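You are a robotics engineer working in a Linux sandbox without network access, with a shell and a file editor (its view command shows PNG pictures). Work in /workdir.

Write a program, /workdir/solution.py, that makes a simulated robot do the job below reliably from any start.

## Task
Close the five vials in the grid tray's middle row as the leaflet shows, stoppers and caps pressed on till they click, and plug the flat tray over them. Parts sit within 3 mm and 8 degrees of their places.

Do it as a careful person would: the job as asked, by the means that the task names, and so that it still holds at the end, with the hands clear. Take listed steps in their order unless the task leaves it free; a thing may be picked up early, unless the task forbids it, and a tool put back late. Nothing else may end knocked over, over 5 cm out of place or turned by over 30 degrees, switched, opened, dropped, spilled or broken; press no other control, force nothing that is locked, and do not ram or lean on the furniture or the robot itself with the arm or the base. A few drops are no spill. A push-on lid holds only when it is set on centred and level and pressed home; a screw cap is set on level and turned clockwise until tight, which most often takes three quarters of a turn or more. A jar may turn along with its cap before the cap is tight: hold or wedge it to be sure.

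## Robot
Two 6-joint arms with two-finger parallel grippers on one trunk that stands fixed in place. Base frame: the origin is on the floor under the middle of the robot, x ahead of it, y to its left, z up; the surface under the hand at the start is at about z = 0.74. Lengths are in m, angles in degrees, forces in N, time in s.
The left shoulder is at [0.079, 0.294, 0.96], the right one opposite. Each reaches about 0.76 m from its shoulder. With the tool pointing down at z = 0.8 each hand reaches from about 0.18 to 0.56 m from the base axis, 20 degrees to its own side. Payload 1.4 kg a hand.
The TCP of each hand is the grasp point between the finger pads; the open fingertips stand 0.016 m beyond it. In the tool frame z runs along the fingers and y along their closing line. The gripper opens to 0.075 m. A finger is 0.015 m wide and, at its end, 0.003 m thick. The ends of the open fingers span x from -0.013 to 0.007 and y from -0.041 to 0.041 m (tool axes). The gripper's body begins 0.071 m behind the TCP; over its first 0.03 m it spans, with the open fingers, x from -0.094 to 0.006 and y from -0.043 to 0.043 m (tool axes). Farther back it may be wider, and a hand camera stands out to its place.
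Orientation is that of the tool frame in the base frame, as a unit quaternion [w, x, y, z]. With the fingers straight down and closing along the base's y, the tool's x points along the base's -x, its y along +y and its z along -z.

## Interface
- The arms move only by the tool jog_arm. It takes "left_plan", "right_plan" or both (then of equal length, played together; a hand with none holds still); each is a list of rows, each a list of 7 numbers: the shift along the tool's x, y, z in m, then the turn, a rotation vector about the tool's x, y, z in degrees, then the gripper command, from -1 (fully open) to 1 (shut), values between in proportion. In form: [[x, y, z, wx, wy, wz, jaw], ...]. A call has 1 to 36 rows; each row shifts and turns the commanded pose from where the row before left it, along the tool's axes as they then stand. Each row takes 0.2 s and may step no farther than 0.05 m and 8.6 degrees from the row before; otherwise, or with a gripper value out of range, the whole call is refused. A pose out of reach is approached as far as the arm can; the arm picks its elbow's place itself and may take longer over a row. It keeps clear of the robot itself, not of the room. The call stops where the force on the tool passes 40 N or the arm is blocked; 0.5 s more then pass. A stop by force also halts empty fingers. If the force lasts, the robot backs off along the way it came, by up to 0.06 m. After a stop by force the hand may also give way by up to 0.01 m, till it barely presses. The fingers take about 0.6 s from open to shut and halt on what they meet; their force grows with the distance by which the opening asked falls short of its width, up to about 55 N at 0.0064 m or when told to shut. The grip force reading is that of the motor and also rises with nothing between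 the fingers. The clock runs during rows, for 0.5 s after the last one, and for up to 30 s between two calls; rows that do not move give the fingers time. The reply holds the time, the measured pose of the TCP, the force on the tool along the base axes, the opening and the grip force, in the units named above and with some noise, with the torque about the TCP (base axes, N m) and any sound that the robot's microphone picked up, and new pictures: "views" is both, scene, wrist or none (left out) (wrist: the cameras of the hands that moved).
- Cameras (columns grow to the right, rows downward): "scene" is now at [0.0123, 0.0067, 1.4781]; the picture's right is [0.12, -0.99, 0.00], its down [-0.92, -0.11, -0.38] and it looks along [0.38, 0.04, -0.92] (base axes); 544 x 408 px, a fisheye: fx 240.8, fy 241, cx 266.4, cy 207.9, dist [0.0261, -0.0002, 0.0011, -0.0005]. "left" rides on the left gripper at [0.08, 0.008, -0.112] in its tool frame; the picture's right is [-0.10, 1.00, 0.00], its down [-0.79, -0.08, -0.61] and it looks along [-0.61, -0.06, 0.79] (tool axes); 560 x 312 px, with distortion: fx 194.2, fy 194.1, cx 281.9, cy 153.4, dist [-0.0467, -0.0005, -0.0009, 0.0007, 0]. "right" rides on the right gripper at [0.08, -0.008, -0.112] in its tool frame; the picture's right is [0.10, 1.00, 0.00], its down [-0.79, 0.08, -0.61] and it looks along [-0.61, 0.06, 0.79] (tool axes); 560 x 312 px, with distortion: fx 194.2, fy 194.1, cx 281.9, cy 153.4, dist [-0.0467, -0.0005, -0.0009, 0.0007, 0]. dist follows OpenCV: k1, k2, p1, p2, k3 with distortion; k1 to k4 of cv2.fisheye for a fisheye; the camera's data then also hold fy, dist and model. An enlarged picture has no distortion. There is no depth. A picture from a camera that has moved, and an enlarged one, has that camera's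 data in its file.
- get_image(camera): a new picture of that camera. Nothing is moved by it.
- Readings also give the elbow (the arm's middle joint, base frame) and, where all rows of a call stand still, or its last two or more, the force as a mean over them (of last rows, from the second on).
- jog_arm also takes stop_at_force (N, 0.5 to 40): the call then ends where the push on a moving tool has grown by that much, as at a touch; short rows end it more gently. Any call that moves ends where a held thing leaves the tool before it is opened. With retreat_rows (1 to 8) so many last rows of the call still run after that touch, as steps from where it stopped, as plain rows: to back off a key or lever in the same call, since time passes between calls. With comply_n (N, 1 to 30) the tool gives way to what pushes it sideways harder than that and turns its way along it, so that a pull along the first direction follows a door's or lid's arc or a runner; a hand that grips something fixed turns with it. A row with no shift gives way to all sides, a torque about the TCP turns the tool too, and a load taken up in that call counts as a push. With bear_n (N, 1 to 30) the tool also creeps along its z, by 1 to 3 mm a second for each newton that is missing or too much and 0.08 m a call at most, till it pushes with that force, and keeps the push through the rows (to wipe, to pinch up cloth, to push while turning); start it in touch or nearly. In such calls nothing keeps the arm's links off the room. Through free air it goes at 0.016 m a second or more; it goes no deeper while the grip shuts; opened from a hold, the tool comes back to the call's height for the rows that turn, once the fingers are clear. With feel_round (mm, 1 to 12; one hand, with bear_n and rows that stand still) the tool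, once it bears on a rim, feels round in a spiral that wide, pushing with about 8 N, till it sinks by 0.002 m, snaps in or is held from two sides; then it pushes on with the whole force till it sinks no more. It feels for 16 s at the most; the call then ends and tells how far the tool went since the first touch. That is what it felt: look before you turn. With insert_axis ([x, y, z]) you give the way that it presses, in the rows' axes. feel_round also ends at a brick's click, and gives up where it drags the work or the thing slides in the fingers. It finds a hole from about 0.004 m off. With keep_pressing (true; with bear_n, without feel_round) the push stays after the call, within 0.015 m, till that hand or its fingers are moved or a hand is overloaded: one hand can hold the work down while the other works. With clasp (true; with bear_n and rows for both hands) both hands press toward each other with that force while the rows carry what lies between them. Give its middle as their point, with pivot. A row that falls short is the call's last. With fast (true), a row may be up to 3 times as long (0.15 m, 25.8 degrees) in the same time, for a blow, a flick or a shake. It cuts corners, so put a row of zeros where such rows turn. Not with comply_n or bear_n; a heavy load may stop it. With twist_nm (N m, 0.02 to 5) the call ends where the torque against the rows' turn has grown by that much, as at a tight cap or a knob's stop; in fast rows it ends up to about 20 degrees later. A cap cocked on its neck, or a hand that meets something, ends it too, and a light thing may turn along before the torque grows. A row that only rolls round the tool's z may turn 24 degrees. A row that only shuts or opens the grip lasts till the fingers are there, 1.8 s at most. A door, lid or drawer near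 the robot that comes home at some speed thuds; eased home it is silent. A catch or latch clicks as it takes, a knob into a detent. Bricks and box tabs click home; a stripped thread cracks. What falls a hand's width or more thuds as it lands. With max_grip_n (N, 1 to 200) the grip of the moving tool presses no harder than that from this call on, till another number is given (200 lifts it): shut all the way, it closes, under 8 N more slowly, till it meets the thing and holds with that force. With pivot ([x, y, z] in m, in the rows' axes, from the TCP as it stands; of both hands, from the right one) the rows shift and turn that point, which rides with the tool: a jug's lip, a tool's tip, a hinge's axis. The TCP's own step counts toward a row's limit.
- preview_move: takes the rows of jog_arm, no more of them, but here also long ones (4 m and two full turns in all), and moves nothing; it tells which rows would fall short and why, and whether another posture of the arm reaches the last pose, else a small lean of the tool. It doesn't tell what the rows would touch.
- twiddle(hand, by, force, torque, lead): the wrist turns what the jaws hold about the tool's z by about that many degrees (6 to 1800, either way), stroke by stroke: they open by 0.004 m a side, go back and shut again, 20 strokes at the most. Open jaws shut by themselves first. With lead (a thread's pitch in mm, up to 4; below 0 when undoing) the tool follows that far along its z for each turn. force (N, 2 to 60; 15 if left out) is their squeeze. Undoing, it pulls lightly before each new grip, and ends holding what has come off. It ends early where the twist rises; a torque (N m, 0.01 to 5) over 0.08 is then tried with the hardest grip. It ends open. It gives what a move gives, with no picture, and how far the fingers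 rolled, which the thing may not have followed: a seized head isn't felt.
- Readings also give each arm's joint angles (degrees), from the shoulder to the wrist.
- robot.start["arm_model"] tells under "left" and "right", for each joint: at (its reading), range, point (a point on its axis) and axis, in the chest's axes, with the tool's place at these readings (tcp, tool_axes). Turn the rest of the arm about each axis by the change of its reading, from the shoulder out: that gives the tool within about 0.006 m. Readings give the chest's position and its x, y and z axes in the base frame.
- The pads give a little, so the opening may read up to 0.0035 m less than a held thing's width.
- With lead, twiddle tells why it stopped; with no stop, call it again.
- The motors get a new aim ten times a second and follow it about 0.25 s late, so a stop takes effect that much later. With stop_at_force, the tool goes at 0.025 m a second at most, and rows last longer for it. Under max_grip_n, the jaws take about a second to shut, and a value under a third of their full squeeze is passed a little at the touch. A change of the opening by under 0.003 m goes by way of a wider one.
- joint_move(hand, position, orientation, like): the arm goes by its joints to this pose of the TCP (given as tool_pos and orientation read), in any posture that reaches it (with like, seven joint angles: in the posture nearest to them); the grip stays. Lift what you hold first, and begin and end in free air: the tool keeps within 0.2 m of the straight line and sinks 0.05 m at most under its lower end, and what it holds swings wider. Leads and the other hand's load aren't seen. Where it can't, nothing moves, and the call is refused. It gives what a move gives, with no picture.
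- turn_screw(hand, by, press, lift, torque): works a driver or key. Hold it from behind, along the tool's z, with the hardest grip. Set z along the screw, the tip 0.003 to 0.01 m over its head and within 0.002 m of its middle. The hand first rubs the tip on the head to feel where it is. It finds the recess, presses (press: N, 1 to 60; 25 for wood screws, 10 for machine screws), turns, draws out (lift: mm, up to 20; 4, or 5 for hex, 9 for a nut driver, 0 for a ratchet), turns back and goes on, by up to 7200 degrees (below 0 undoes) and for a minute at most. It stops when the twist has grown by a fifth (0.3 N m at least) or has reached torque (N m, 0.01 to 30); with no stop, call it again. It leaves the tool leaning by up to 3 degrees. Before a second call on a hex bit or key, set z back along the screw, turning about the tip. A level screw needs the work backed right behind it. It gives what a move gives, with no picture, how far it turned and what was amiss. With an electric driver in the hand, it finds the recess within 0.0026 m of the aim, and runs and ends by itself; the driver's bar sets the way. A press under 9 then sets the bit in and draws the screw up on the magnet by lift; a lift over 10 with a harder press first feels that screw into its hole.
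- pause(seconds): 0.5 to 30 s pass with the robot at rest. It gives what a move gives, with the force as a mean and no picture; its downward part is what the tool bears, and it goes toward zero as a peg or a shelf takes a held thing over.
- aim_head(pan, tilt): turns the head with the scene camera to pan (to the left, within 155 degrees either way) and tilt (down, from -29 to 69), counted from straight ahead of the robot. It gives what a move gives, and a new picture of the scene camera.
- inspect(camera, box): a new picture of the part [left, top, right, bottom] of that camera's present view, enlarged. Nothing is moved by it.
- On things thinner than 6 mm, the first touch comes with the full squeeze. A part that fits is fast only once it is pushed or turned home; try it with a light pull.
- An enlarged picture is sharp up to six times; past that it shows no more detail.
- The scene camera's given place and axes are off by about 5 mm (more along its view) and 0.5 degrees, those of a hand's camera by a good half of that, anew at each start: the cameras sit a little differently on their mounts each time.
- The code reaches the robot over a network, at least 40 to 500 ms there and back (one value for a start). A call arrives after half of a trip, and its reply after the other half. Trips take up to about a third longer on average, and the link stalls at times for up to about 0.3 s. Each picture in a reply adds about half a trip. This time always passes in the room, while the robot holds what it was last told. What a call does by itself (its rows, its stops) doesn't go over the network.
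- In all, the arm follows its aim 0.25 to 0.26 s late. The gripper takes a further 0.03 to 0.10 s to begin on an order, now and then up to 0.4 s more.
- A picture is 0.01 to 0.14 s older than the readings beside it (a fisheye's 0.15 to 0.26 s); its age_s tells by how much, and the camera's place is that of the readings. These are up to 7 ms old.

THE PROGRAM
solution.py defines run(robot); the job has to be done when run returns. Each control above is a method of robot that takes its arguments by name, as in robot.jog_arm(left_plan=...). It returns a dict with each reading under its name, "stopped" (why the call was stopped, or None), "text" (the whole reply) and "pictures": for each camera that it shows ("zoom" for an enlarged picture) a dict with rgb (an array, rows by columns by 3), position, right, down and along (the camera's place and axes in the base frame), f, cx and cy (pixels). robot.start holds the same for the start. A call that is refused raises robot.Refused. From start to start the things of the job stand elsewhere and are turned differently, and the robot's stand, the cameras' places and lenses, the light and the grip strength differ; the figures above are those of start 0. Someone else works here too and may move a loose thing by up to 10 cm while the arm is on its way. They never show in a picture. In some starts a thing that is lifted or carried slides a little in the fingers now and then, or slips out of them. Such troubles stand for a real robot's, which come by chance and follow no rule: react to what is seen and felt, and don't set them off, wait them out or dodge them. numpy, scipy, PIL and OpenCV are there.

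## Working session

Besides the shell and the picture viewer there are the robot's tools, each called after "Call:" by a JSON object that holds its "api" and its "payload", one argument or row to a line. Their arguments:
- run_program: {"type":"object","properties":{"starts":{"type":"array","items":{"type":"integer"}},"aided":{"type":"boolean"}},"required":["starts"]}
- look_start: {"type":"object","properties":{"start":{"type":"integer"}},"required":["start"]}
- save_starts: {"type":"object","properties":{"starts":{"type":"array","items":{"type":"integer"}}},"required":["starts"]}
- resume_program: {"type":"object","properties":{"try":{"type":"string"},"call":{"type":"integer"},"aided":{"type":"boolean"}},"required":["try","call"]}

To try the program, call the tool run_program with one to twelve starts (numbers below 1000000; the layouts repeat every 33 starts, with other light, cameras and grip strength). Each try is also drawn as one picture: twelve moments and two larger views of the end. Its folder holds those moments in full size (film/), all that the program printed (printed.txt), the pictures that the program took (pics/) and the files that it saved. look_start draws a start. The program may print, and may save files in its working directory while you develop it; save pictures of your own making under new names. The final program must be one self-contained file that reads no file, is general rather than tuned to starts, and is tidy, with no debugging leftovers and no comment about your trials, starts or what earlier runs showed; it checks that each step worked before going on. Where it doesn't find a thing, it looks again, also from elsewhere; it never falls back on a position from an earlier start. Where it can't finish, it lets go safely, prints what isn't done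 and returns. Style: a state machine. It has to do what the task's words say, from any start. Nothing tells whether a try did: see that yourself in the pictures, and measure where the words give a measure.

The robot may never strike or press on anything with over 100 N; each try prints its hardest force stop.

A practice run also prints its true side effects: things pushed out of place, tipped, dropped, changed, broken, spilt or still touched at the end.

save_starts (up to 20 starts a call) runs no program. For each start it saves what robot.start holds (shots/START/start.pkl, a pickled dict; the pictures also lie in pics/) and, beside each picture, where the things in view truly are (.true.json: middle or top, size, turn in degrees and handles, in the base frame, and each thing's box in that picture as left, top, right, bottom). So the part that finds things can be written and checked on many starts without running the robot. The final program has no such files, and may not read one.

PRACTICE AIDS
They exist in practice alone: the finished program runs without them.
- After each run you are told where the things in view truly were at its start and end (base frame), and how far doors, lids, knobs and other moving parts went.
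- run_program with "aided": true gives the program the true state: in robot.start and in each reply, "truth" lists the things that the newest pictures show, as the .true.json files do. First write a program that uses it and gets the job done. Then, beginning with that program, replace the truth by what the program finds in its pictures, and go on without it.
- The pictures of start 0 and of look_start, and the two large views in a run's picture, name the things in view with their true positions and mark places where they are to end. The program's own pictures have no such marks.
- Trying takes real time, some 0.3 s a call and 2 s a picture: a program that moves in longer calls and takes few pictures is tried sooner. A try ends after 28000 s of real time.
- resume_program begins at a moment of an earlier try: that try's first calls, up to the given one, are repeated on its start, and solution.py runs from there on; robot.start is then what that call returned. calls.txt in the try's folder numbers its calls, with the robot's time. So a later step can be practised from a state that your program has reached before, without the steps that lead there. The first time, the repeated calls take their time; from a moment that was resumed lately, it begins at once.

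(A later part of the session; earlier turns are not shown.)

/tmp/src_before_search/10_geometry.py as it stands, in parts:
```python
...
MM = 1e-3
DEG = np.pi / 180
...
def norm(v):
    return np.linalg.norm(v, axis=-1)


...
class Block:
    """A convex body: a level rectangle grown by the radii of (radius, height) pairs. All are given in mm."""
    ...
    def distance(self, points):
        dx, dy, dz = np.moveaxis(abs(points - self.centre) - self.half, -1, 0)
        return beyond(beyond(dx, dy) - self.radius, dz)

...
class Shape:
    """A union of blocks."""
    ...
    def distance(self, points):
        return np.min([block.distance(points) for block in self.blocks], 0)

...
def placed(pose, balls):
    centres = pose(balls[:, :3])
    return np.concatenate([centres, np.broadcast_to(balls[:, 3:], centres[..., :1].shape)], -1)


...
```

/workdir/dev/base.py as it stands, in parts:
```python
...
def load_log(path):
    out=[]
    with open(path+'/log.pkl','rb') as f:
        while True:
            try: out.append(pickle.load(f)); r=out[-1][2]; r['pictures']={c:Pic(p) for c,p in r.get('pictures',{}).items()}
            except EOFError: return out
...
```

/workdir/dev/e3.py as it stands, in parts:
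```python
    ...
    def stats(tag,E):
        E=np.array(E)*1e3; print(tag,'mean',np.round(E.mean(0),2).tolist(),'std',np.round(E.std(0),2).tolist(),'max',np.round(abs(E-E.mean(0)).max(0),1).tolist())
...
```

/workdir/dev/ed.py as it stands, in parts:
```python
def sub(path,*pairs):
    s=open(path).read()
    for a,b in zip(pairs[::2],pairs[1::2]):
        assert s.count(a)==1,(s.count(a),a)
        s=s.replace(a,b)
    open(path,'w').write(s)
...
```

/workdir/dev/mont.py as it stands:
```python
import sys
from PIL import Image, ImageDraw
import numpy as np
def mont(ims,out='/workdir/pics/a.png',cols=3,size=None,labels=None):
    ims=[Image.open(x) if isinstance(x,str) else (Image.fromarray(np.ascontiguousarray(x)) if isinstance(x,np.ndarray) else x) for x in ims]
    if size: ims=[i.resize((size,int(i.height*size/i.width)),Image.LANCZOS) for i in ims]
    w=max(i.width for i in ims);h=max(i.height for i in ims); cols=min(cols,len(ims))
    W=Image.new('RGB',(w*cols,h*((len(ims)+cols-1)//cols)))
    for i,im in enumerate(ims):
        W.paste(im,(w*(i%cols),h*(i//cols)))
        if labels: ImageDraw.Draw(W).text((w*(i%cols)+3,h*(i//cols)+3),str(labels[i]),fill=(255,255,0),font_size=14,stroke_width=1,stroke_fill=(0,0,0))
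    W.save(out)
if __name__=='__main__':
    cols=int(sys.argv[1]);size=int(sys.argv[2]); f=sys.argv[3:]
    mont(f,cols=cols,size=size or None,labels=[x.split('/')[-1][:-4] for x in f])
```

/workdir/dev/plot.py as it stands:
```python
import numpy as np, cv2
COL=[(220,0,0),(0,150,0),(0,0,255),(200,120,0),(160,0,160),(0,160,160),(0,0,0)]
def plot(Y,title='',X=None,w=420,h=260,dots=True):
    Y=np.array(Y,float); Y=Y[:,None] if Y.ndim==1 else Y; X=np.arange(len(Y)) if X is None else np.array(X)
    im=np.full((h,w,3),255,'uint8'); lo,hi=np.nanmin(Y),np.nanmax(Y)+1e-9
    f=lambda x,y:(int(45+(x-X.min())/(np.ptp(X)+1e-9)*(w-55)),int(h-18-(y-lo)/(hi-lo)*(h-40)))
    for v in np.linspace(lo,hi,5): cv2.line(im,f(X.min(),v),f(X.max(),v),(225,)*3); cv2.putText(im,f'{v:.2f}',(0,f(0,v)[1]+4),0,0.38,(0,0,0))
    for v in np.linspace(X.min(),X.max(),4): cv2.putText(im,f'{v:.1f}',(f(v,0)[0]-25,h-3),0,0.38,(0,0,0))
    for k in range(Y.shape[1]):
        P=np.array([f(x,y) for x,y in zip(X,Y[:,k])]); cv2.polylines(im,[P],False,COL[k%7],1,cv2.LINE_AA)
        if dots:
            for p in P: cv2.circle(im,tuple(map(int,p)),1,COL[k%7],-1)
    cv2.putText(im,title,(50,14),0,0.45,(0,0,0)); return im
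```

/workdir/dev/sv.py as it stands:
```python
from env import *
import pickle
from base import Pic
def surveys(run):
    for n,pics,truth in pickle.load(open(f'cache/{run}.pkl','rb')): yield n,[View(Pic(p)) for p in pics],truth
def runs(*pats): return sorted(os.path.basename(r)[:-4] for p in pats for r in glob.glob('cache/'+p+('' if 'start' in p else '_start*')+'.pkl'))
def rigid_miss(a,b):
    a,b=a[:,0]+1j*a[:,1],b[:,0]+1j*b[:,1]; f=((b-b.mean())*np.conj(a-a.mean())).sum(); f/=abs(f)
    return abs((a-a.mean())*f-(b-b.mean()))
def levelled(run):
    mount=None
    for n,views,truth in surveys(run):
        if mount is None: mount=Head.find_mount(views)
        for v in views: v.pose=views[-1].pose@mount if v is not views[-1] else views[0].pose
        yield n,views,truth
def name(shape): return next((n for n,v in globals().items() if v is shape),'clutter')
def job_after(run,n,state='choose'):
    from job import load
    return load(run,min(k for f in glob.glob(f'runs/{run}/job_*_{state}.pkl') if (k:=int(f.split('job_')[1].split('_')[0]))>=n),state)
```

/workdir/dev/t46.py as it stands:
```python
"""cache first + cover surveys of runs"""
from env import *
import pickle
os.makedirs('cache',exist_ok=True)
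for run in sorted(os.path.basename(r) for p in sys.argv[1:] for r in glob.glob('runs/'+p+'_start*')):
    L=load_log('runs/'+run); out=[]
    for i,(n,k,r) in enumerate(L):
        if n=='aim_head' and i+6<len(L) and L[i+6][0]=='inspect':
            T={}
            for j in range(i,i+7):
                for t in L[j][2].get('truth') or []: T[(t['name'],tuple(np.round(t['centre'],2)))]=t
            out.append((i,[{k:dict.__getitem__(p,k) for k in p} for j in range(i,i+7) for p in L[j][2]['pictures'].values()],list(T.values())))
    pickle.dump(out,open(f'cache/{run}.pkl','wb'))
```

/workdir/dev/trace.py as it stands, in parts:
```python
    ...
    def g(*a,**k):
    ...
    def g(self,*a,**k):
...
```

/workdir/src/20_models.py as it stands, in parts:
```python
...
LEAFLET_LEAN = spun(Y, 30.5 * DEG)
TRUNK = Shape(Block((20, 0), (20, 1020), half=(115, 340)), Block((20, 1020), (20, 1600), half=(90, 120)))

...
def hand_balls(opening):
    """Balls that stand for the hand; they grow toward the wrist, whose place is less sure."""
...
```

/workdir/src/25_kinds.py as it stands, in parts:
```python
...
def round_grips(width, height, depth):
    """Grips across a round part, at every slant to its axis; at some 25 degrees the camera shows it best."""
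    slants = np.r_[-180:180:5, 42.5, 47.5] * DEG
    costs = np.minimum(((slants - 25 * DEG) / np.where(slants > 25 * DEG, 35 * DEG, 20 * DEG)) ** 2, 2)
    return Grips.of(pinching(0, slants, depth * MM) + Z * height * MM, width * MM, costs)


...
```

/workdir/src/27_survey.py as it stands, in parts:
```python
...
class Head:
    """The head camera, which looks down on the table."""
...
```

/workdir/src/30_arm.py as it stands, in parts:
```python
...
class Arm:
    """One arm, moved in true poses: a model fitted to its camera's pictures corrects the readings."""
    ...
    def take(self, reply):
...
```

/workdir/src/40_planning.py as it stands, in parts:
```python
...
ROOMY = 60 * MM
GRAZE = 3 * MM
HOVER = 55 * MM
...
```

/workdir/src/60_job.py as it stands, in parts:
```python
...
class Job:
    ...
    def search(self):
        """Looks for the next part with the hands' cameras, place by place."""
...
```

View /workdir/pics/a.png

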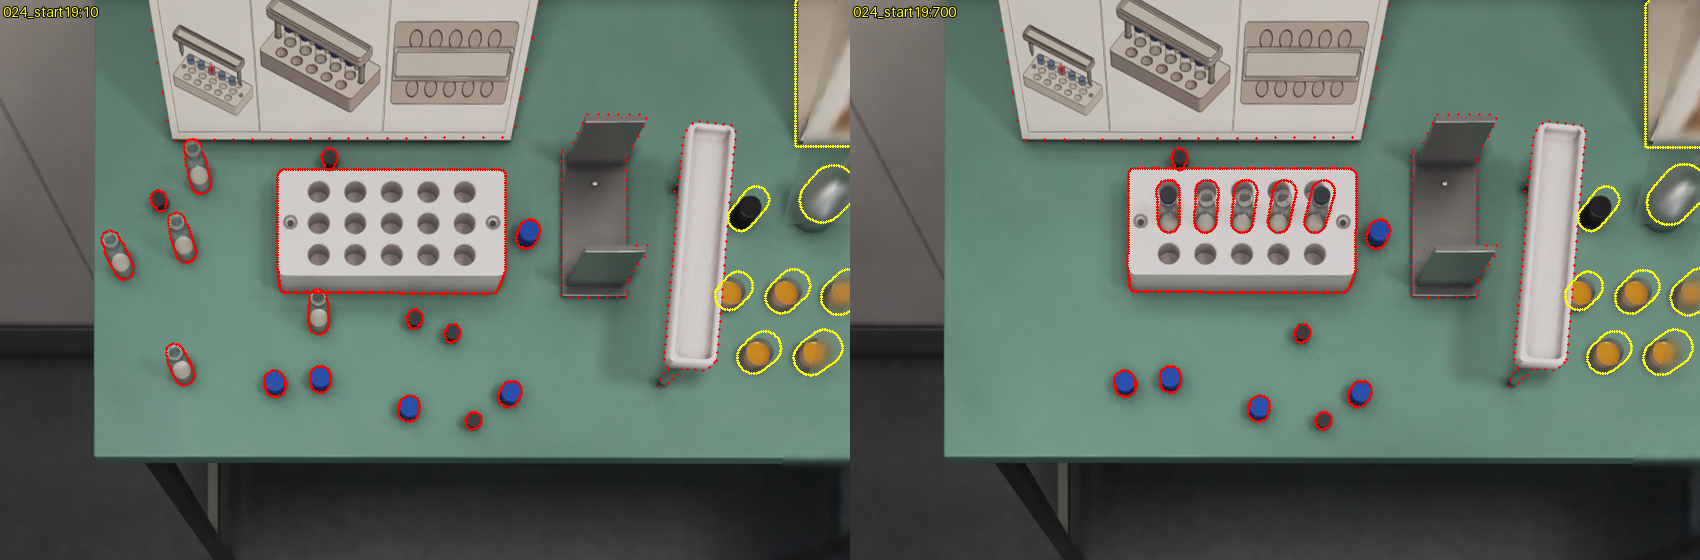

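```bash
cd /workdir/dev && export OMP_NUM_THREADS=1 OPENBLAS_NUM_THREADS=1 && cat > t51.py <<'EOF'
from env import *
import re
class R: pass
H=hand_balls(.04); cam=H[-8:]
for run in sys.argv[1:]:
    L=load_log('runs/'+run); R.start=L[0][2]; A={s:Arm(R,s) for s in ('left','right')}; best=[]
    for i,(n,k,r) in enumerate(L):
        if n!='jog_arm': continue
        s='left' if 'left_plan' in k else 'right'; a=A[s]; a.take(r); b=placed(a.read,H); g=TRUNK.distance(b[:,:3])-b[:,3]
        best.append((g.min(),i,s,b[g.argmin(),:3]*1e3,H[g.argmin(),:3]*1e3))
        if 'out of reach' in r['text']: print(run,'FAIL %.0f'%(g.min()*1e3),*best[-1][1:],re.search(r'\(row.*\)',r['text'])[0][:120])
    for b in sorted(best,key=lambda b:b[0])[:1]: print(run,'%.0f'%(b[0]*1e3),*b[1:])
EOF
python3 t51.py 031_start33 031_start38 031_start40 031_start42 029_start5 029_start7; grep -l "meet" ../runs/*/calls.txt ../runs/*/printed.txt | head; grep -h "out of reach" ../runs/0[23]*/printed.txt | grep -v END | sort | uniq -c
```

```text
031_start33 FAIL 22 975 right [167.5 -65.7 864. ] [  95.  -12. -121.] (row 3: the arm would meet the robot's body; short by 0.008 m and 0.0 degrees)
031_start33 FAIL 19 987 right [165.1 -65.9 864.6] [  95.  -12. -121.] (row 3: the arm would meet the robot's body; short by 0.008 m and 0.0 degrees)
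031_start33 FAIL 23 998 right [168.7 -15.4 862. ] [  95.  -12. -121.] (row 29: the arm would meet the robot's body; short by 0.007 m and 0.0 degrees)
031_start33 FAIL 17 1009 right [162.6 -14.  865.1] [  95.  -12. -121.] (row 28: the arm would meet the robot's body; short by 0.009 m and 0.0 degrees)
031_start33 13 1027 right [190.4 -15.2 919.3] [ -44.    0. -180.]
031_start38 42 350 right [180.2 186.8 833.7] [  6.5  50.  -70. ]
031_start40 56 775 right [201.2  46.3 811.3] [  95.   12. -121.]
031_start42 64 1061 right [209.6  28.1 836.5] [  95.   12. -121.]
029_start5 21 2236 right [160.7  16.  814.7] [ -94.   48. -101.]
029_start7 28 667 left [173.6 -55.3 823.1] [  95.  -12. -121.]
      1     raise Trouble(f"the {self.side} arm stopped short ({self.reply['stopped'] or 'out of reach'})")
      1 <run_path>.Trouble: the left arm stopped short (out of reach)
      4 pick: the right arm stopped short (out of reach)
```

```bash
cd /workdir/dev && export OMP_NUM_THREADS=1 OPENBLAS_NUM_THREADS=1 && python3 - <<'EOF'
from ed import *
sub('../src/20_models.py','TRUNK = Shape(Block((20, 0), (20, 1020), half=(115, 340)), Block((20, 1020), (20, 1600), half=(90, 120)))','TRUNK = Shape(Block((20, 0), (20, 1020), half=(115, 340)), Block((40, 0), (40, 1600), half=(120, 110)))')
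sub('../src/40_planning.py','GRAZE = 3 * MM','GRAZE = 5 * MM')
sub('../src/25_kinds.py','''    costs = np.minimum(((slants - 25 * DEG) / np.where(slants > 25 * DEG, 35 * DEG, 20 * DEG)) ** 2, 2)
''','''    costs = np.interp(slants / DEG, [-10, 0, 15, 25, 35, 50, 55], [4, 1.6, 0.25, 0, 0.1, 0.5, 5])
''')
EOF
cd ..
dev/build.sh dev/trace.py && python3 dev/smoke.py 031_start43 30 | tail -8
```

```text
#0 t=0 SURVEY vial [0 0 0 0 0]
   seen [5, 5, 5, 1] tray [637.1 -66.  768. ] 93.6
#9 t=8 CALIBRATE vial [0 0 0 0 0]
   learn 14.8 0.1
   learn 3.7 1.1
smoke ok
[ 0.8 -0.1 -1.8 -2.8 -0.9  0. ] 3.7M	.
```

Call:
{"api": "run_program", "payload": {
  "starts": [20,21,22,23,24,25,26,27,28,29,30,31]
}}

```text
start 20: the program ran to its end; ended at 1410 s after 987 calls; force stops 0; side effects: none; picture: runs/032_start20/film.png
truly, at the start (base frame, m): long white grid tray middle [0.515, -0.046, 0.754], turned -89.0 degrees; powder vial middle [0.591, 0.234, 0.764], turned -129.0 degrees; powder vial middle [0.349, 0.023, 0.764], turned -44.0 degrees; powder vial middle [0.529, 0.122, 0.764], turned -164.0 degrees; powder vial middle [0.387, 0.108, 0.764], turned 3.0 degrees; powder vial middle [0.395, -0.033, 0.764], turned 72.0 degrees; flat white cover tray middle [0.493, -0.368, 0.759], turned -13.0 degrees; long grey stopper middle [0.292, 0.062, 0.746], turned -152.0 degrees; blue vial cap middle [0.532, -0.224, 0.747], turned 14.0 degrees; long grey stopper middle [0.557, 0.186, 0.746], turned 131.0 degrees; blue vial cap middle [0.344, -0.218, 0.747], turned -95.0 degrees; long grey stopper middle [0.439, 0.162, 0.746], turned -20.0 degrees; blue vial cap middle [0.383, -0.289, 0.747], turned 57.0 degrees; long grey stopper middle [0.384,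 0.167, 0.746], turned -160.0 degrees; blue vial cap middle [0.585, -0.229, 0.747], turned 157.0 degrees; long grey stopper middle [0.592, 0.136, 0.746], turned 165.0 degrees
truly, at the end (base frame, m): long white grid tray middle [0.515, -0.046, 0.754], turned -89.0 degrees; powder vial middle [0.515, 0.042, 0.776], turned -148.0 degrees; powder vial middle [0.516, -0.09, 0.776], turned 5.0 degrees; powder vial middle [0.516, -0.003, 0.776], turned -135.0 degrees; powder vial middle [0.516, -0.046, 0.776], turned -12.0 degrees; powder vial middle [0.517, -0.134, 0.776], turned -19.0 degrees; flat white cover tray middle [0.516, -0.046, 0.791], turned 91.0 degrees; blue vial cap middle [0.517, -0.134, 0.8], turned 14.0 degrees; blue vial cap middle [0.516, -0.003, 0.8], turned -115.0 degrees; blue vial cap middle [0.516, -0.046, 0.8], turned -143.0 degrees; blue vial cap middle [0.516, -0.09, 0.8], turned -142.0 degrees; blue vial cap middle [0.515, 0.042, 0.8], turned -140.0 degrees; agar dish middle [0.375, -0.525, 0.746], turned 90.0 degrees; agar dish middle [0.375, -0.595, 0.746], turned 90.0 degrees; agar dish middle [0.45, -0.56, 0.746], turned 90.0 degrees; agar dish middle [0.45, -0.49, 0.746], turned 90.0 degrees
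                                                                                                                                                                                                                                                                                                                                                                                                                                                                                                                                                                                                                                                                                                                                                                                                                                                                                                                                                                                                                                                                                                                                                                                                                                                                                                                                                                                                                                                                                                                                                                                                                                                                                                                                                                                                                                                                                                                                                                                                                                                                                                                                                                                                                                                                                                                                                                                                                                                                                                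                     
END; [3 3 3 3 3]; True; {'pick': 17, 'insert': 16, 'press': 5, 'set_down': 1}

start 21: the program ran to its end; ended at 1213 s after 993 calls; force stops 0; side effects: none; picture: runs/032_start21/film.png
truly, at the start (base frame, m): long white grid tray middle [0.544, 0.09, 0.754], turned 96.0 degrees; powder vial middle [0.376, 0.417, 0.764], turned -27.0 degrees; powder vial middle [0.453, 0.271, 0.764], turned 33.0 degrees; powder vial middle [0.306, -0.04, 0.764], turned 141.0 degrees; powder vial middle [0.394, 0.036, 0.764], turned -155.0 degrees; powder vial middle [0.392, 0.101, 0.764], turned -161.0 degrees; flat white cover tray middle [0.635, -0.197, 0.779], turned 165.0 degrees; long grey stopper middle [0.429, 0.396, 0.746], turned 155.0 degrees; blue vial cap middle [0.59, 0.281, 0.747], turned 89.0 degrees; long grey stopper middle [0.631, 0.398, 0.746], turned 42.0 degrees; blue vial cap middle [0.394, -0.019, 0.747], turned -18.0 degrees; long grey stopper middle [0.336, 0.235, 0.746], turned 52.0 degrees; blue vial cap middle [0.459, -0.096, 0.747], turned 152.0 degrees; long grey stopper middle [0.523, 0.304, 0.746], turned -66.0 degrees; blue vial cap middle [0.329, 0.043, 0.747], turned 86.0 degrees; long grey stopper middle [0.375, -0.14, 0.746], turned 3.0 degrees
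truly, at the end (base frame, m): long white grid tray middle [0.544, 0.09, 0.754], turned 96.0 degrees; powder vial middle [0.545, 0.09, 0.776], turned -22.0 degrees; powder vial middle [0.535, 0.178, 0.776], turned 39.0 degrees; powder vial middle [0.553, 0.002, 0.776], turned 85.0 degrees; powder vial middle [0.539, 0.134, 0.776], turned -60.0 degrees; powder vial middle [0.548, 0.046, 0.776], turned -90.0 degrees; flat white cover tray middle [0.544, 0.09, 0.791], turned 96.0 degrees; blue vial cap middle [0.548, 0.046, 0.8], turned 65.0 degrees; blue vial cap middle [0.553, 0.002, 0.8], turned 127.0 degrees; blue vial cap middle [0.539, 0.134, 0.8], turned -143.0 degrees; agar dish middle [0.375, -0.445, 0.746], turned 90.0 degrees; agar dish middle [0.375, -0.375, 0.746], turned 90.0 degrees; agar dish middle [0.45, -0.48, 0.746], turned 90.0 degrees; agar dish middle [0.45, -0.41, 0.746], turned 90.0 degrees; sampler base middle [0.513, -0.64, 0.756], turned -90.0 degrees; agar dish middle [0.45, -0.34, 0.746], turned 90.0 degrees
                                                                                                                                                                                                                                                                                                                                                                                                                                                                                                                                                                                                                                                                                                                                                                                                                                                                                                                                                                                                                                                                                                                                                                                                                                                                                                                                                                                                 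                                                                                                                                                                                                                                                                                                                                                                                                                                                                                                                                                                                                                                                                                                                                                                                                                                                                                                                                                                                                                                                                                                                                   
END; [3 3 3 3 3]; True; {'pick': 16, 'insert': 17, 'press': 4}

start 22: the program ran to its end; ended at 1690 s after 1157 calls; force stops 1, the hardest at 40 N; side effects: none; picture: runs/032_start22/film.png
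truly, at the start (base frame, m): long white grid tray middle [0.551, -0.023, 0.754], turned -89.0 degrees; powder vial middle [0.507, 0.19, 0.764], turned -103.0 degrees; powder vial middle [0.441, 0.217, 0.764], turned 136.0 degrees; powder vial middle [0.678, 0.296, 0.764], turned 23.0 degrees; powder vial middle [0.302, 0.204, 0.764], turned -62.0 degrees; powder vial middle [0.572, 0.217, 0.764], turned 139.0 degrees; flat white cover tray middle [0.6, -0.234, 0.767], turned 176.0 degrees; long grey stopper middle [0.45, 0.091, 0.746], turned 86.0 degrees; blue vial cap middle [0.413, -0.094, 0.747], turned 127.0 degrees; long grey stopper middle [0.435, 0.311, 0.746], turned -123.0 degrees; blue vial cap middle [0.317, -0.345, 0.747], turned -102.0 degrees; long grey stopper middle [0.36, -0.107, 0.746], turned 64.0 degrees; blue vial cap middle [0.323, -0.212, 0.747], turned -37.0 degrees; long grey stopper middle [0.575, 0.152, 0.746], turned -42.0 degrees; blue vial cap middle [0.282, -0.162, 0.747], turned 69.0 degrees; long grey stopper middle [0.407, 0.02, 0.746], turned 67.0 degrees
truly, at the end (base frame, m): long white grid tray middle [0.562, -0.028, 0.754], turned -89.0 degrees; powder vial middle [0.564, -0.072, 0.776], turned -152.0 degrees; powder vial middle [0.561, 0.059, 0.776], turned 57.0 degrees; powder vial middle [0.562, 0.015, 0.776], turned 56.0 degrees; powder vial middle [0.565, -0.116, 0.776], turned -110.0 degrees; powder vial middle [0.563, -0.028, 0.776], turned 99.0 degrees; flat white cover tray middle [0.563, -0.028, 0.791], turned 91.0 degrees; blue vial cap middle [0.564, -0.072, 0.8], turned -76.0 degrees; blue vial cap middle [0.562, 0.015, 0.8], turned -35.0 degrees; blue vial cap middle [0.561, 0.059, 0.8], turned 111.0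 degrees; agar dish middle [0.375, -0.545, 0.746], turned 90.0 degrees; agar dish middle [0.375, -0.475, 0.746], turned 90.0 degrees; agar dish middle [0.45, -0.58, 0.746], turned 90.0 degrees; agar dish middle [0.45, -0.51, 0.746], turned 90.0 degrees; agar dish middle [0.45, -0.44, 0.746], turned 90.0 degrees; sampler base middle [0.513, -0.74, 0.756], turned -90.0 degrees
                                                                                                                                                                                                                                                                                                                                                                                                                                                                                                                                                                                                                                                                                                                                                                                                                                                                                                                                                                                                                                                                                                                                                                                                                                                                                                                                                                                                                                                                                                                                                                                                                                                                                                                                                                                                                                                                                                                                                                                                                                                                                                      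                                                                                                                                                                                                                                                    
END; [3 3 3 3 3]; True; {'pick': 18, 'insert': 22, 'press': 5, 'set_down': 1}; #285 insert: ('the left arm stopped short (stopped in row 2 (left hand): the force on the tool passed i; #1006 pick: ('the cap is not where it was seen')

start 23: the program ran to its end; ended at 1337 s after 1003 calls; force stops 0; side effects: none; picture: runs/032_start23/film.png
truly, at the start (base frame, m): long white grid tray middle [0.55, 0.023, 0.754], turned -84.0 degrees; powder vial middle [0.506, 0.249, 0.764], turned 147.0 degrees; powder vial middle [0.337, 0.278, 0.764], turned -95.0 degrees; powder vial middle [0.427, -0.007, 0.764], turned -115.0 degrees; powder vial middle [0.482, 0.354, 0.764], turned -48.0 degrees; powder vial middle [0.388, 0.255, 0.764], turned -152.0 degrees; flat white cover tray middle [0.655, -0.271, 0.778], turned 158.0 degrees; long grey stopper middle [0.442, 0.134, 0.746], turned -123.0 degrees; blue vial cap middle [0.662, -0.046, 0.747], turned 134.0 degrees; long grey stopper middle [0.429, 0.086, 0.746], turned 160.0 degrees; blue vial cap middle [0.351, 0.007, 0.747], turned 73.0 degrees; blue vial cap middle [0.462, -0.325, 0.747], turned 162.0 degrees; long grey stopper middle [0.478, -0.157, 0.746], turned 36.0 degrees; blue vial cap middle [0.379, 0.054, 0.747], turned -99.0 degrees; long grey stopper middle [0.361, 0.145, 0.746], turned 98.0 degrees; blue vial cap middle [0.384, -0.085, 0.747], turned 54.0 degrees
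truly, at the end (base frame, m): long white grid tray middle [0.55, 0.022, 0.754], turned -84.0 degrees; powder vial middle [0.555, -0.021, 0.776], turned 71.0 degrees; powder vial middle [0.551, 0.022, 0.776], turned -160.0 degrees; powder vial middle [0.56, -0.065, 0.776], turned -161.0 degrees; powder vial middle [0.546, 0.066, 0.776], turned -134.0 degrees; powder vial middle [0.542, 0.11, 0.776], turned -158.0 degrees; flat white cover tray middle [0.551, 0.022, 0.791], turned -84.0 degrees; agar dish middle [0.425, -0.495, 0.746], turned 90.0 degrees; agar dish middle [0.425, -0.425, 0.746], turned 90.0 degrees; agar dish middle [0.5, -0.53, 0.746], turned 90.0 degrees; agar dish middle [0.5, -0.46, 0.746], turned 90.0 degrees; agar dish middle [0.5, -0.39, 0.746], turned 90.0 degrees
                                                                                                                                                                                                                                                                                                                                                                                                                                                                                                                                                                                                                                                                                                                                                                                                                                                                                                                                                                                                                                                                                                                                                                                                                                                                                                                                                                                                                                                                                                                                                                                                                                                            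                                                                                                                                                                                                                                                                                                                                                                                                                                                                                                                                                                                                                                                                                                                                                                                                                                           
END; [3 3 3 3 3]; True; {'pick': 16, 'insert': 18, 'press': 5, 'search': 1, 'hand_over': 1}

start 24: the program ran to its end; ended at 1219 s after 987 calls; force stops 0; side effects: none; picture: runs/032_start24/film.png
truly, at the start (base frame, m): long white grid tray middle [0.484, -0.051, 0.754], turned -85.0 degrees; powder vial middle [0.276, 0.254, 0.764], turned -126.0 degrees; powder vial middle [0.408, 0.127, 0.764], turned 112.0 degrees; powder vial middle [0.354, -0.069, 0.764], turned 109.0 degrees; powder vial middle [0.508, 0.179, 0.764], turned 152.0 degrees; powder vial middle [0.297, 0.005, 0.764], turned -71.0 degrees; flat white cover tray middle [0.49, -0.325, 0.779], turned 0.0 degrees; long grey stopper middle [0.423, 0.192, 0.746], turned 169.0 degrees; blue vial cap middle [0.405, -0.42, 0.747], turned 78.0 degrees; long grey stopper middle [0.525, 0.224, 0.746], turned 74.0 degrees; blue vial cap middle [0.348, -0.14, 0.747], turned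 -51.0 degrees; long grey stopper middle [0.289, -0.113, 0.746], turned -41.0 degrees; long grey stopper middle [0.264, -0.167, 0.746], turned -20.0 degrees; blue vial cap middle [0.559, -0.236, 0.747], turned 51.0 degrees; long grey stopper middle [0.309, -0.204, 0.746], turned 124.0 degrees; blue vial cap middle [0.243, -0.406, 0.747], turned -94.0 degrees
truly, at the end (base frame, m): long white grid tray middle [0.485, -0.051, 0.754], turned -85.0 degrees; powder vial middle [0.489, -0.095, 0.776], turned 137.0 degrees; powder vial middle [0.481, -0.007, 0.776], turned 146.0 degrees; powder vial middle [0.485, -0.051, 0.776], turned 171.0 degrees; powder vial middle [0.479, 0.036, 0.776], turned 84.0 degrees; powder vial middle [0.492, -0.139, 0.776], turned -127.0 degrees; flat white cover tray middle [0.485, -0.051, 0.791], turned 95.0 degrees; long grey stopper middle [0.481, -0.007, 0.798], turned -22.0 degrees; blue vial cap middle [0.479, 0.036, 0.8], turned -67.0 degrees; long grey stopper middle [0.492, -0.139, 0.798], turned -77.0 degrees; blue vial cap middle [0.481, -0.007, 0.8], turned 41.0 degrees; long grey stopper middle [0.485, -0.051, 0.798], turned 23.0 degrees; blue vial cap middle [0.492, -0.139, 0.8], turned 156.0 degrees; long grey stopper middle [0.489, -0.095, 0.798], turned 126.0 degrees; blue vial cap middle [0.489, -0.095, 0.8], turned -73.0 degrees; agar dish middle [0.325, -0.525, 0.746], turned 90.0 degrees
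                                                                                                                                                                                                                                                                                                                                                                                                                                                                                                                                                                                                                                                                                                                                                                                                                                                                                                                                                                                                                                                                                                                                                                                                                                                                                                                                                                                                                                                                                                                                                                                                                                                                                                                                                                                                                                                                                                                                                                                                                                                                                                                                                                                                                                                                                                                                                                                                                                                                                                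                                    
END; [3 3 3 3 3]; True; {'pick': 16, 'insert': 17, 'press': 5}

start 25: the program ran to its end; ended at 1221 s after 939 calls; force stops 0; side effects: none; picture: runs/032_start25/film.png
truly, at the start (base frame, m): long white grid tray middle [0.568, -0.053, 0.754], turned 101.0 degrees; powder vial middle [0.484, 0.312, 0.764], turned -118.0 degrees; powder vial middle [0.422, 0.1, 0.764], turned -24.0 degrees; powder vial middle [0.443, 0.032, 0.764], turned 163.0 degrees; powder vial middle [0.532, 0.171, 0.764], turned 18.0 degrees; powder vial middle [0.471, 0.232, 0.764], turned -69.0 degrees; flat white cover tray middle [0.633, -0.314, 0.779], turned 17.0 degrees; blue vial cap middle [0.379, 0.28, 0.747], turned -78.0 degrees; long grey stopper middle [0.584, 0.189, 0.746], turned 22.0 degrees; blue vial cap middle [0.401, -0.073, 0.747], turned 5.0 degrees; long grey stopper middle [0.347, 0.086, 0.746], turned -157.0 degrees; blue vial cap middle [0.376, -0.342, 0.747], turned 79.0 degrees; long grey stopper middle [0.424, -0.17, 0.746], turned -169.0 degrees; blue vial cap middle [0.448, -0.236, 0.747], turned 41.0 degrees; long grey stopper middle [0.378, -0.258, 0.746], turned -42.0 degrees; blue vial cap middle [0.35, -0.048, 0.747], turned 94.0 degrees
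truly, at the end (base frame, m): long white grid tray middle [0.57, -0.054, 0.754], turned 101.0 degrees; powder vial middle [0.578, -0.096, 0.776], turned 155.0 degrees; powder vial middle [0.562, -0.011, 0.776], turned -22.0 degrees; powder vial middle [0.587, -0.14, 0.776], turned 163.0 degrees; powder vial middle [0.57, -0.053, 0.776], turned -12.0 degrees; powder vial middle [0.553, 0.032, 0.776], turned -156.0 degrees; flat white cover tray middle [0.57, -0.054, 0.791], turned 101.0 degrees; blue vial cap middle [0.587, -0.14, 0.8], turned 161.0 degrees; agar dish middle [0.425, -0.545, 0.746], turned 90.0 degrees; agar dish middle [0.425, -0.475, 0.746], turned 90.0 degrees; agar dish middle [0.5, -0.58, 0.746], turned 90.0 degrees; agar dish middle [0.5, -0.51, 0.746], turned 90.0 degrees; agar dish middle [0.5, -0.44, 0.746], turned 90.0 degrees
                                                                                                                                                                                                                                                                                                                                                                                                                                                                                                                                                                                                                                                                                                                                                                                                                                                                                                                                                                                                                                                                                                                                                                                                                                                                                                                                                                                                                                                                                                                                                                                           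                                                                                                                                                                                                                                                                                                                                                                                                                                                                                                                                                                                                                                                                                                                                                                                                                                                                                                                         
END; [3 3 3 3 3]; True; {'pick': 16, 'insert': 16, 'press': 5, 'hand_over': 1}

start 26: the program ran to its end; ended at 1224 s after 963 calls; force stops 0; side effects: none; picture: runs/032_start26/film.png
truly, at the start (base frame, m): long white grid tray middle [0.536, 0.084, 0.754], turned -90.0 degrees; powder vial middle [0.36, 0.105, 0.764], turned -58.0 degrees; powder vial middle [0.52, 0.327, 0.764], turned -141.0 degrees; powder vial middle [0.616, 0.28, 0.764], turned 57.0 degrees; powder vial middle [0.34, 0.356, 0.764], turned 55.0 degrees; powder vial middle [0.387, 0.271, 0.764], turned -15.0 degrees; flat white cover tray middle [0.509, -0.211, 0.778], turned -34.0 degrees; long grey stopper middle [0.311, 0.3, 0.746], turned -64.0 degrees; blue vial cap middle [0.423, -0.003, 0.747], turned 95.0 degrees; long grey stopper middle [0.423, 0.058, 0.746], turned 134.0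 degrees; blue vial cap middle [0.552, 0.261, 0.747], turned -143.0 degrees; long grey stopper middle [0.43, 0.255, 0.746], turned 98.0 degrees; blue vial cap middle [0.307, -0.082, 0.747], turned 172.0 degrees; long grey stopper middle [0.416, 0.118, 0.746], turned 85.0 degrees; blue vial cap middle [0.304, -0.155, 0.747], turned -105.0 degrees; long grey stopper middle [0.32, 0.431, 0.746], turned -164.0 degrees
truly, at the end (base frame, m): long white grid tray middle [0.536, 0.084, 0.754], turned -90.0 degrees; powder vial middle [0.537, -0.003, 0.776], turned -102.0 degrees; powder vial middle [0.536, 0.172, 0.776], turned -71.0 degrees; powder vial middle [0.537, 0.039, 0.776], turned -12.0 degrees; powder vial middle [0.536, 0.128, 0.776], turned 64.0 degrees; powder vial middle [0.536, 0.084, 0.776], turned -4.0 degrees; flat white cover tray middle [0.536, 0.085, 0.791], turned 90.0 degrees; long grey stopper middle [0.537, -0.003, 0.798], turned -47.0 degrees; blue vial cap middle [0.537, 0.039, 0.8], turned -154.0 degrees; blue vial cap middle [0.536, 0.084, 0.8], turned -166.0 degrees; blue vial cap middle [0.536, 0.128, 0.8], turned -104.0 degrees; agar dish middle [0.375, -0.445, 0.746], turned 90.0 degrees; agar dish middle [0.375, -0.375, 0.746], turned 90.0 degrees; agar dish middle [0.45, -0.48, 0.746], turned 90.0 degrees; agar dish middle [0.45, -0.41, 0.746], turned 90.0 degrees; sampler base middle [0.513, -0.64, 0.756], turned -90.0 degrees
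                                                                                                                                                                                                                                                                                                                                                                                                                                                                                                                                                                                                                                                                                                                                                                                                                                                                                                                                                                                                                                                                                                                                                                                                                                                                                                                                                                                                                                                                                                                                                                                                                                                                                                                                                                                                                                                                                                                                                                                                                                                                                                                                                                                                                                                                                                                                                                                                                                                                                                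                       
END; [3 3 3 3 3]; True; {'pick': 16, 'insert': 16, 'press': 5, 'search': 1}

start 27: the program ran to its end; ended at 1616 s after 970 calls; force stops 0; side effects: none; picture: runs/032_start27/film.png
truly, at the start (base frame, m): long white grid tray middle [0.474, 0.115, 0.754], turned 84.0 degrees; powder vial middle [0.485, 0.448, 0.764], turned 57.0 degrees; powder vial middle [0.364, 0.374, 0.764], turned -59.0 degrees; powder vial middle [0.282, 0.085, 0.764], turned 46.0 degrees; powder vial middle [0.312, 0.375, 0.764], turned 126.0 degrees; powder vial middle [0.382, 0.433, 0.764], turned 142.0 degrees; flat white cover tray middle [0.49, -0.125, 0.779], turned 0.0 degrees; long grey stopper middle [0.451, 0.337, 0.746], turned -96.0 degrees; blue vial cap middle [0.604, -0.062, 0.747], turned -24.0 degrees; long grey stopper middle [0.309, 0.237, 0.746], turned -144.0 degrees; blue vial cap middle [0.311, -0.196, 0.747], turned -47.0 degrees; long grey stopper middle [0.547, 0.381, 0.746], turned -163.0 degrees; blue vial cap middle [0.355, 0.165, 0.747], turned -53.0 degrees; long grey stopper middle [0.383, -0.07, 0.746], turned 94.0 degrees; blue vial cap middle [0.36, 0.289, 0.747], turned -95.0 degrees; long grey stopper middle [0.31, 0.307, 0.746], turned -105.0 degrees
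truly, at the end (base frame, m): long white grid tray middle [0.474, 0.115, 0.754], turned 84.0 degrees; powder vial middle [0.484, 0.202, 0.776], turned 28.0 degrees; powder vial middle [0.479, 0.158, 0.776], turned -105.0 degrees; powder vial middle [0.466, 0.028, 0.776], turned -19.0 degrees; powder vial middle [0.47, 0.071, 0.776], turned 129.0 degrees; powder vial middle [0.474, 0.114, 0.776], turned -5.0 degrees; flat white cover tray middle [0.474, 0.115, 0.791], turned 84.0 degrees; blue vial cap middle [0.484, 0.202, 0.8], turned -61.0 degrees; blue vial cap middle [0.479, 0.158, 0.8], turned -94.0 degrees; blue vial cap middle [0.466, 0.028, 0.8], turned -29.0 degrees; blue vial cap middle [0.474, 0.114, 0.8], turned -101.0 degrees; blue vial cap middle [0.47, 0.071, 0.8], turned 39.0 degrees; agar dish middle [0.325, -0.395, 0.746], turned 90.0 degrees; agar dish middle [0.4, -0.43, 0.746], turned 90.0 degrees; agar dish middle [0.325, -0.325, 0.746], turned 90.0 degrees; sampler base middle [0.463, -0.59, 0.756], turned -90.0 degrees
                                                                                                                                                                                                                                                                                                                                                                                                                                                                                                                                                                                                                                                                                                                                                                                                                                                                                                                                                                                                                                                                                                                                                                                                                                                                                                                                                                                        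                                                                                                                                                                                                                                                                                                                                                                                                                                                                                                                                                                                                                                                                                                                                                                                                                                                                                                                                                                                                                                                                                       
END; [3 3 3 3 3]; True; {'pick': 17, 'insert': 17, 'press': 5}; #509 pick: ('the stopper is not where it was seen')

start 28: the program ran to its end; ended at 1220 s after 983 calls; force stops 0; side effects: none; picture: runs/032_start28/film.png
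truly, at the start (base frame, m): long white grid tray middle [0.551, 0.077, 0.754], turned -86.0 degrees; powder vial middle [0.408, 0.357, 0.764], turned -27.0 degrees; powder vial middle [0.398, 0.195, 0.764], turned -40.0 degrees; powder vial middle [0.555, 0.366, 0.764], turned 13.0 degrees; powder vial middle [0.455, 0.249, 0.764], turned 12.0 degrees; powder vial middle [0.377, 0.072, 0.764], turned -96.0 degrees; flat white cover tray middle [0.506, -0.202, 0.778], turned -33.0 degrees; long grey stopper middle [0.271, 0.087, 0.746], turned 117.0 degrees; blue vial cap middle [0.293, -0.009, 0.747], turned 65.0 degrees; long grey stopper middle [0.508, 0.29, 0.746], turned 166.0 degrees; blue vial cap middle [0.312, 0.179, 0.747], turned -29.0 degrees; long grey stopper middle [0.458, 0.404, 0.746], turned -101.0 degrees; blue vial cap middle [0.316, 0.082, 0.747], turned -13.0 degrees; long grey stopper middle [0.567, 0.304, 0.746], turned 100.0 degrees; blue vial cap middle [0.426, 0.113, 0.747], turned 44.0 degrees; long grey stopper middle [0.387, 0.294, 0.746], turned 141.0 degrees
truly, at the end (base frame, m): long white grid tray middle [0.552, 0.077, 0.754], turned -86.0 degrees; powder vial middle [0.547, 0.165, 0.776], turned -174.0 degrees; powder vial middle [0.552, 0.077, 0.776], turned -149.0 degrees; powder vial middle [0.555, 0.032, 0.776], turned 15.0 degrees; powder vial middle [0.549, 0.12, 0.776], turned 62.0 degrees; powder vial middle [0.558, -0.01, 0.776], turned -121.0 degrees; flat white cover tray middle [0.552, 0.077, 0.791], turned -86.0 degrees; blue vial cap middle [0.558, -0.01, 0.8], turned -39.0 degrees; blue vial cap middle [0.549, 0.12, 0.8], turned 20.0 degrees; agar dish middle [0.375, -0.445, 0.746], turned 90.0 degrees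; agar dish middle [0.375, -0.375, 0.746], turned 90.0 degrees; agar dish middle [0.45, -0.48, 0.746], turned 90.0 degrees; agar dish middle [0.45, -0.41, 0.746], turned 90.0 degrees; sampler base middle [0.513, -0.64, 0.756], turned -90.0 degrees; agar dish middle [0.45, -0.34, 0.746], turned 90.0 degrees
                                                                                                                                                                                                                                                                                                                                                                                                                                                                                                                                                                                                                                                                                                                                                                                                                                                                                                                                                                                                                                                                                                                                                                                                                                                                                                                                                                                                                                                                                                                                                                                                                                                                                                                                                                                                                                                                                                                                                                                                                                                                                                                                                                            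                                                                                                                                                                                                                                                                                                                                                        
END; [3 3 3 3 3]; True; {'pick': 16, 'insert': 17, 'press': 5}

start 29: the program ran to its end; ended at 1269 s after 985 calls; force stops 0; side effects: none; picture: runs/032_start29/film.png
truly, at the start (base frame, m): long white grid tray middle [0.583, -0.002, 0.754], turned -94.0 degrees; powder vial middle [0.444, 0.239, 0.764], turned 25.0 degrees; powder vial middle [0.404, 0.324, 0.764], turned -76.0 degrees; powder vial middle [0.476, 0.344, 0.764], turned -17.0 degrees; powder vial middle [0.419, 0.178, 0.764], turned -24.0 degrees; powder vial middle [0.39, 0.046, 0.764], turned -46.0 degrees; flat white cover tray middle [0.458, -0.209, 0.774], turned 88.0 degrees; long grey stopper middle [0.567, 0.253, 0.746], turned -10.0 degrees; blue vial cap middle [0.392, -0.076, 0.747], turned 10.0 degrees; blue vial cap middle [0.352, -0.319, 0.747], turned -66.0 degrees; long grey stopper middle [0.341, 0.123, 0.746], turned -22.0 degrees; blue vial cap middle [0.47, 0.026, 0.747], turned -21.0 degrees; long grey stopper middle [0.392, -0.259, 0.746], turned -121.0 degrees; blue vial cap middle [0.345, -0.169, 0.747], turned 25.0 degrees; agar dish middle [0.425, -0.425, 0.746], turned 90.0 degrees; agar dish middle [0.5, -0.39, 0.746], turned 90.0 degrees
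truly, at the end (base frame, m): long white grid tray middle [0.583, -0.002, 0.754], turned -94.0 degrees; powder vial middle [0.584, -0.002, 0.776], turned 59.0 degrees; powder vial middle [0.587, 0.041, 0.776], turned -150.0 degrees; powder vial middle [0.59, 0.086, 0.776], turned -92.0 degrees; powder vial middle [0.581, -0.045, 0.776], turned -79.0 degrees; powder vial middle [0.578, -0.09, 0.776], turned -32.0 degrees; flat white cover tray middle [0.584, -0.002, 0.791], turned 86.0 degrees; blue vial cap middle [0.587, 0.041, 0.8], turned -44.0 degrees; long grey stopper middle [0.584, -0.002, 0.798], turned -40.0 degrees; blue vial cap middle [0.584, -0.002, 0.8], turned -69.0 degrees; blue vial cap middle [0.581, -0.045, 0.8], turned 75.0 degrees; blue vial cap middle [0.578, -0.09, 0.8], turned 25.0 degrees; long grey stopper middle [0.581, -0.045, 0.798], turned -104.0 degrees; blue vial cap middle [0.59, 0.086, 0.8], turned 21.0 degrees; agar dish middle [0.425, -0.495, 0.746], turned 90.0 degrees; agar dish middle [0.425, -0.425, 0.746], turned 90.0 degrees
                                                                                                                                                                                                                                                                                                                                                                                                                                                                                                                                                                                                                                                                                                                                                                                                                                                                                                                                                                                                                                                                                                                                                                                                                                                                                                                                                                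                                                                                                                                                                                                                                                                                                                                                                                                                                                                                                                                                                                                                                                                                                                                                                                                                                                                                                                                                                                                                                                                                                                                                                    
END; [3 3 3 3 3]; True; {'pick': 16, 'insert': 16, 'press': 5}

start 30: the program ran to its end; ended at 1292 s after 1059 calls; force stops 0; side effects: none; picture: runs/032_start30/film.png
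truly, at the start (base frame, m): long white grid tray middle [0.552, 0.011, 0.754], turned -87.0 degrees; powder vial middle [0.553, 0.299, 0.764], turned 47.0 degrees; powder vial middle [0.696, 0.404, 0.764], turned 135.0 degrees; powder vial middle [0.318, 0.22, 0.764], turned -147.0 degrees; powder vial middle [0.484, 0.398, 0.764], turned 176.0 degrees; powder vial middle [0.588, 0.227, 0.764], turned -165.0 degrees; flat white cover tray middle [0.54, -0.175, 0.779], turned 0.0 degrees; long grey stopper middle [0.491, 0.273, 0.746], turned 76.0 degrees; blue vial cap middle [0.368, 0.059, 0.747], turned 152.0 degrees; long grey stopper middle [0.395, 0.235, 0.746], turned 159.0 degrees; blue vial cap middle [0.351, 0.113, 0.747], turned 174.0 degrees; long grey stopper middle [0.398, 0.325, 0.746], turned -110.0 degrees; blue vial cap middle [0.396, -0.091, 0.747], turned -169.0 degrees; long grey stopper middle [0.423, 0.055, 0.746], turned 165.0 degrees; long grey stopper middle [0.322, -0.013, 0.746], turned 178.0 degrees; blue vial cap middle [0.367, -0.213, 0.747], turned 152.0 degrees
truly, at the end (base frame, m): long white grid tray middle [0.552, 0.011, 0.754], turned -87.0 degrees; powder vial middle [0.553, 0.01, 0.776], turned 60.0 degrees; powder vial middle [0.558, -0.076, 0.776], turned 168.0 degrees; powder vial middle [0.556, -0.032, 0.776], turned -142.0 degrees; powder vial middle [0.548, 0.099, 0.776], turned 79.0 degrees; powder vial middle [0.551, 0.055, 0.776], turned 147.0 degrees; flat white cover tray middle [0.553, 0.011, 0.791], turned 93.0 degrees; blue vial cap middle [0.548, 0.099, 0.8], turned 177.0 degrees; blue vial cap middle [0.558, -0.076, 0.8], turned 168.0 degrees; blue vial cap middle [0.551, 0.055, 0.8], turned -177.0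 degrees; blue vial cap middle [0.556, -0.032, 0.8], turned 25.0 degrees; blue vial cap middle [0.553, 0.01, 0.8], turned 90.0 degrees; agar dish middle [0.375, -0.445, 0.746], turned 90.0 degrees; agar dish middle [0.375, -0.375, 0.746], turned 90.0 degrees; agar dish middle [0.45, -0.48, 0.746], turned 90.0 degrees; agar dish middle [0.45, -0.41, 0.746], turned 90.0 degrees
                                                                                                                                                                                                                                                                                                                                                                                                                                                                                                                                                                                                                                                                                                                                                                                                                                                                                                                                                                                                                                                                                                                                                                                                                                                                                                                                                                                                                                                                                                                                                                                                                                                                                                                                                                                                                                                                                                                                                                                                                                                                                                     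                                                                                                                                                                                                                                                                                                                                                                                                                               
END; [3 3 3 3 3]; True; {'pick': 16, 'insert': 20, 'press': 5}

start 31: the program ran to its end; ended at 1498 s after 1027 calls; force stops 0; side effects: none; picture: runs/032_start31/film.png
truly, at the start (base frame, m): long white grid tray middle [0.424, 0.181, 0.754], turned -70.0 degrees; powder vial middle [0.426, 0.376, 0.764], turned 50.0 degrees; powder vial middle [0.327, 0.366, 0.764], turned -45.0 degrees; powder vial middle [0.315, 0.416, 0.764], turned -119.0 degrees; powder vial middle [0.476, 0.4, 0.764], turned -169.0 degrees; powder vial middle [0.225, 0.334, 0.764], turned 34.0 degrees; flat white cover tray middle [0.595, -0.109, 0.757], turned -3.0 degrees; long grey stopper middle [0.521, 0.417, 0.746], turned -48.0 degrees; blue vial cap middle [0.41, -0.079, 0.747], turned -58.0 degrees; long grey stopper middle [0.284, 0.053, 0.746], turned -95.0 degrees; blue vial cap middle [0.256, -0.054, 0.747], turned 22.0 degrees; long grey stopper middle [0.266, 0.013, 0.746], turned -173.0 degrees; blue vial cap middle [0.252, 0.168, 0.747], turned -137.0 degrees; long grey stopper middle [0.238, 0.059, 0.746], turned 33.0 degrees; blue vial cap middle [0.291, -0.118, 0.747], turned -33.0 degrees; long grey stopper middle [0.33, -0.047, 0.746], turned -133.0 degrees
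truly, at the end (base frame, m): long white grid tray middle [0.425, 0.181, 0.754], turned -70.0 degrees; powder vial middle [0.41, 0.222, 0.776], turned -110.0 degrees; powder vial middle [0.455, 0.098, 0.776], turned 135.0 degrees; powder vial middle [0.44, 0.139, 0.776], turned 38.0 degrees; powder vial middle [0.425, 0.18, 0.776], turned -150.0 degrees; powder vial middle [0.395, 0.263, 0.776], turned 65.0 degrees; flat white cover tray middle [0.424, 0.181, 0.791], turned -70.0 degrees; blue vial cap middle [0.425, 0.18, 0.8], turned -118.0 degrees; blue vial cap middle [0.395, 0.263, 0.8], turned 61.0 degrees; blue vial cap middle [0.455, 0.098, 0.8], turned -177.0 degrees; blue vial cap middle [0.41, 0.222, 0.8], turned -13.0 degrees; blue vial cap middle [0.44, 0.139, 0.8], turned -78.0 degrees; agar dish middle [0.325, -0.445, 0.746], turned 90.0 degrees; agar dish middle [0.325, -0.375, 0.746], turned 90.0 degrees; agar dish middle [0.4, -0.48, 0.746], turned 90.0 degrees; agar dish middle [0.4, -0.41, 0.746], turned 90.0 degrees
                                                                                                                                                                                                                                                                                                                                                                                                                                                                                                                                                                                                                                                                                                                                                                                                                                                                                                                                                                                                                                                                                                                                                                                                                                                                                                                                                                                              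                                                                                                                                                                                                                                                                                                                                                                                                                                                                                                                                                                                                                                                                                                                                                                                                                                                                                                                                                                                                                                                                                                                      
END; [3 3 3 3 3]; True; {'pick': 16, 'insert': 20, 'press': 5, 'hand_over': 1}
```

```bash
cd /workdir && cd dev && export OMP_NUM_THREADS=1 OPENBLAS_NUM_THREADS=1 && cat > ends.py <<'EOF'
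"""ends.py RUN: clicks heard and the last head zoom of each try"""
from env import *
import re
ims=[];lab=[]
for run in sorted(glob.glob('runs/'+sys.argv[1]+'_*'),key=lambda r:int(r.split('start')[1])):
    L=load_log(run); H=[r['heard'] for n,k,r in L if r.get('heard')]; T=open(run+'/printed.txt').read()
    F=max(norm(np.array(r[s+'_ft_force'])) for n,k,r in L[1:] if n=='jog_arm' for s in ('left','right') if s+'_plan' in k)
    print(run[5:],{h:H.count(h) for h in set(H)},'maxF %.0f'%F,'tugs',T.count('TUG'))
    ims.append([r['pictures']['zoom']['rgb'] for n,k,r in L[-30:] if k.get('camera')=='scene'][-1][110:480]); lab.append(run[5:])
mont(ims,cols=4,size=480,labels=lab)
EOF
python3 ends.py 032; sed -n '/^#2[2-6][0-9] .*CHOOSE/,/^#3[0-9][0-9] .*CHOOSE/p' ../runs/032_start22/printed.txt | cut -c1-400 | head -50
```

```text
032_start20 {'snap': 10} maxF 13 tugs 0
032_start21 {'snap': 10} maxF 17 tugs 0
032_start22 {'snap': 10} maxF 17 tugs 0
032_start23 {'snap': 10} maxF 14 tugs 0
032_start24 {'snap': 10} maxF 13 tugs 0
032_start25 {'snap': 10} maxF 15 tugs 0
032_start26 {'snap': 10} maxF 15 tugs 0
032_start27 {'snap': 10} maxF 13 tugs 0
032_start28 {'snap': 10} maxF 14 tugs 0
032_start29 {'snap': 10} maxF 17 tugs 0
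032_start30 {'snap': 10} maxF 16 tugs 0
032_start31 {'snap': 10} maxF 14 tugs 0
```

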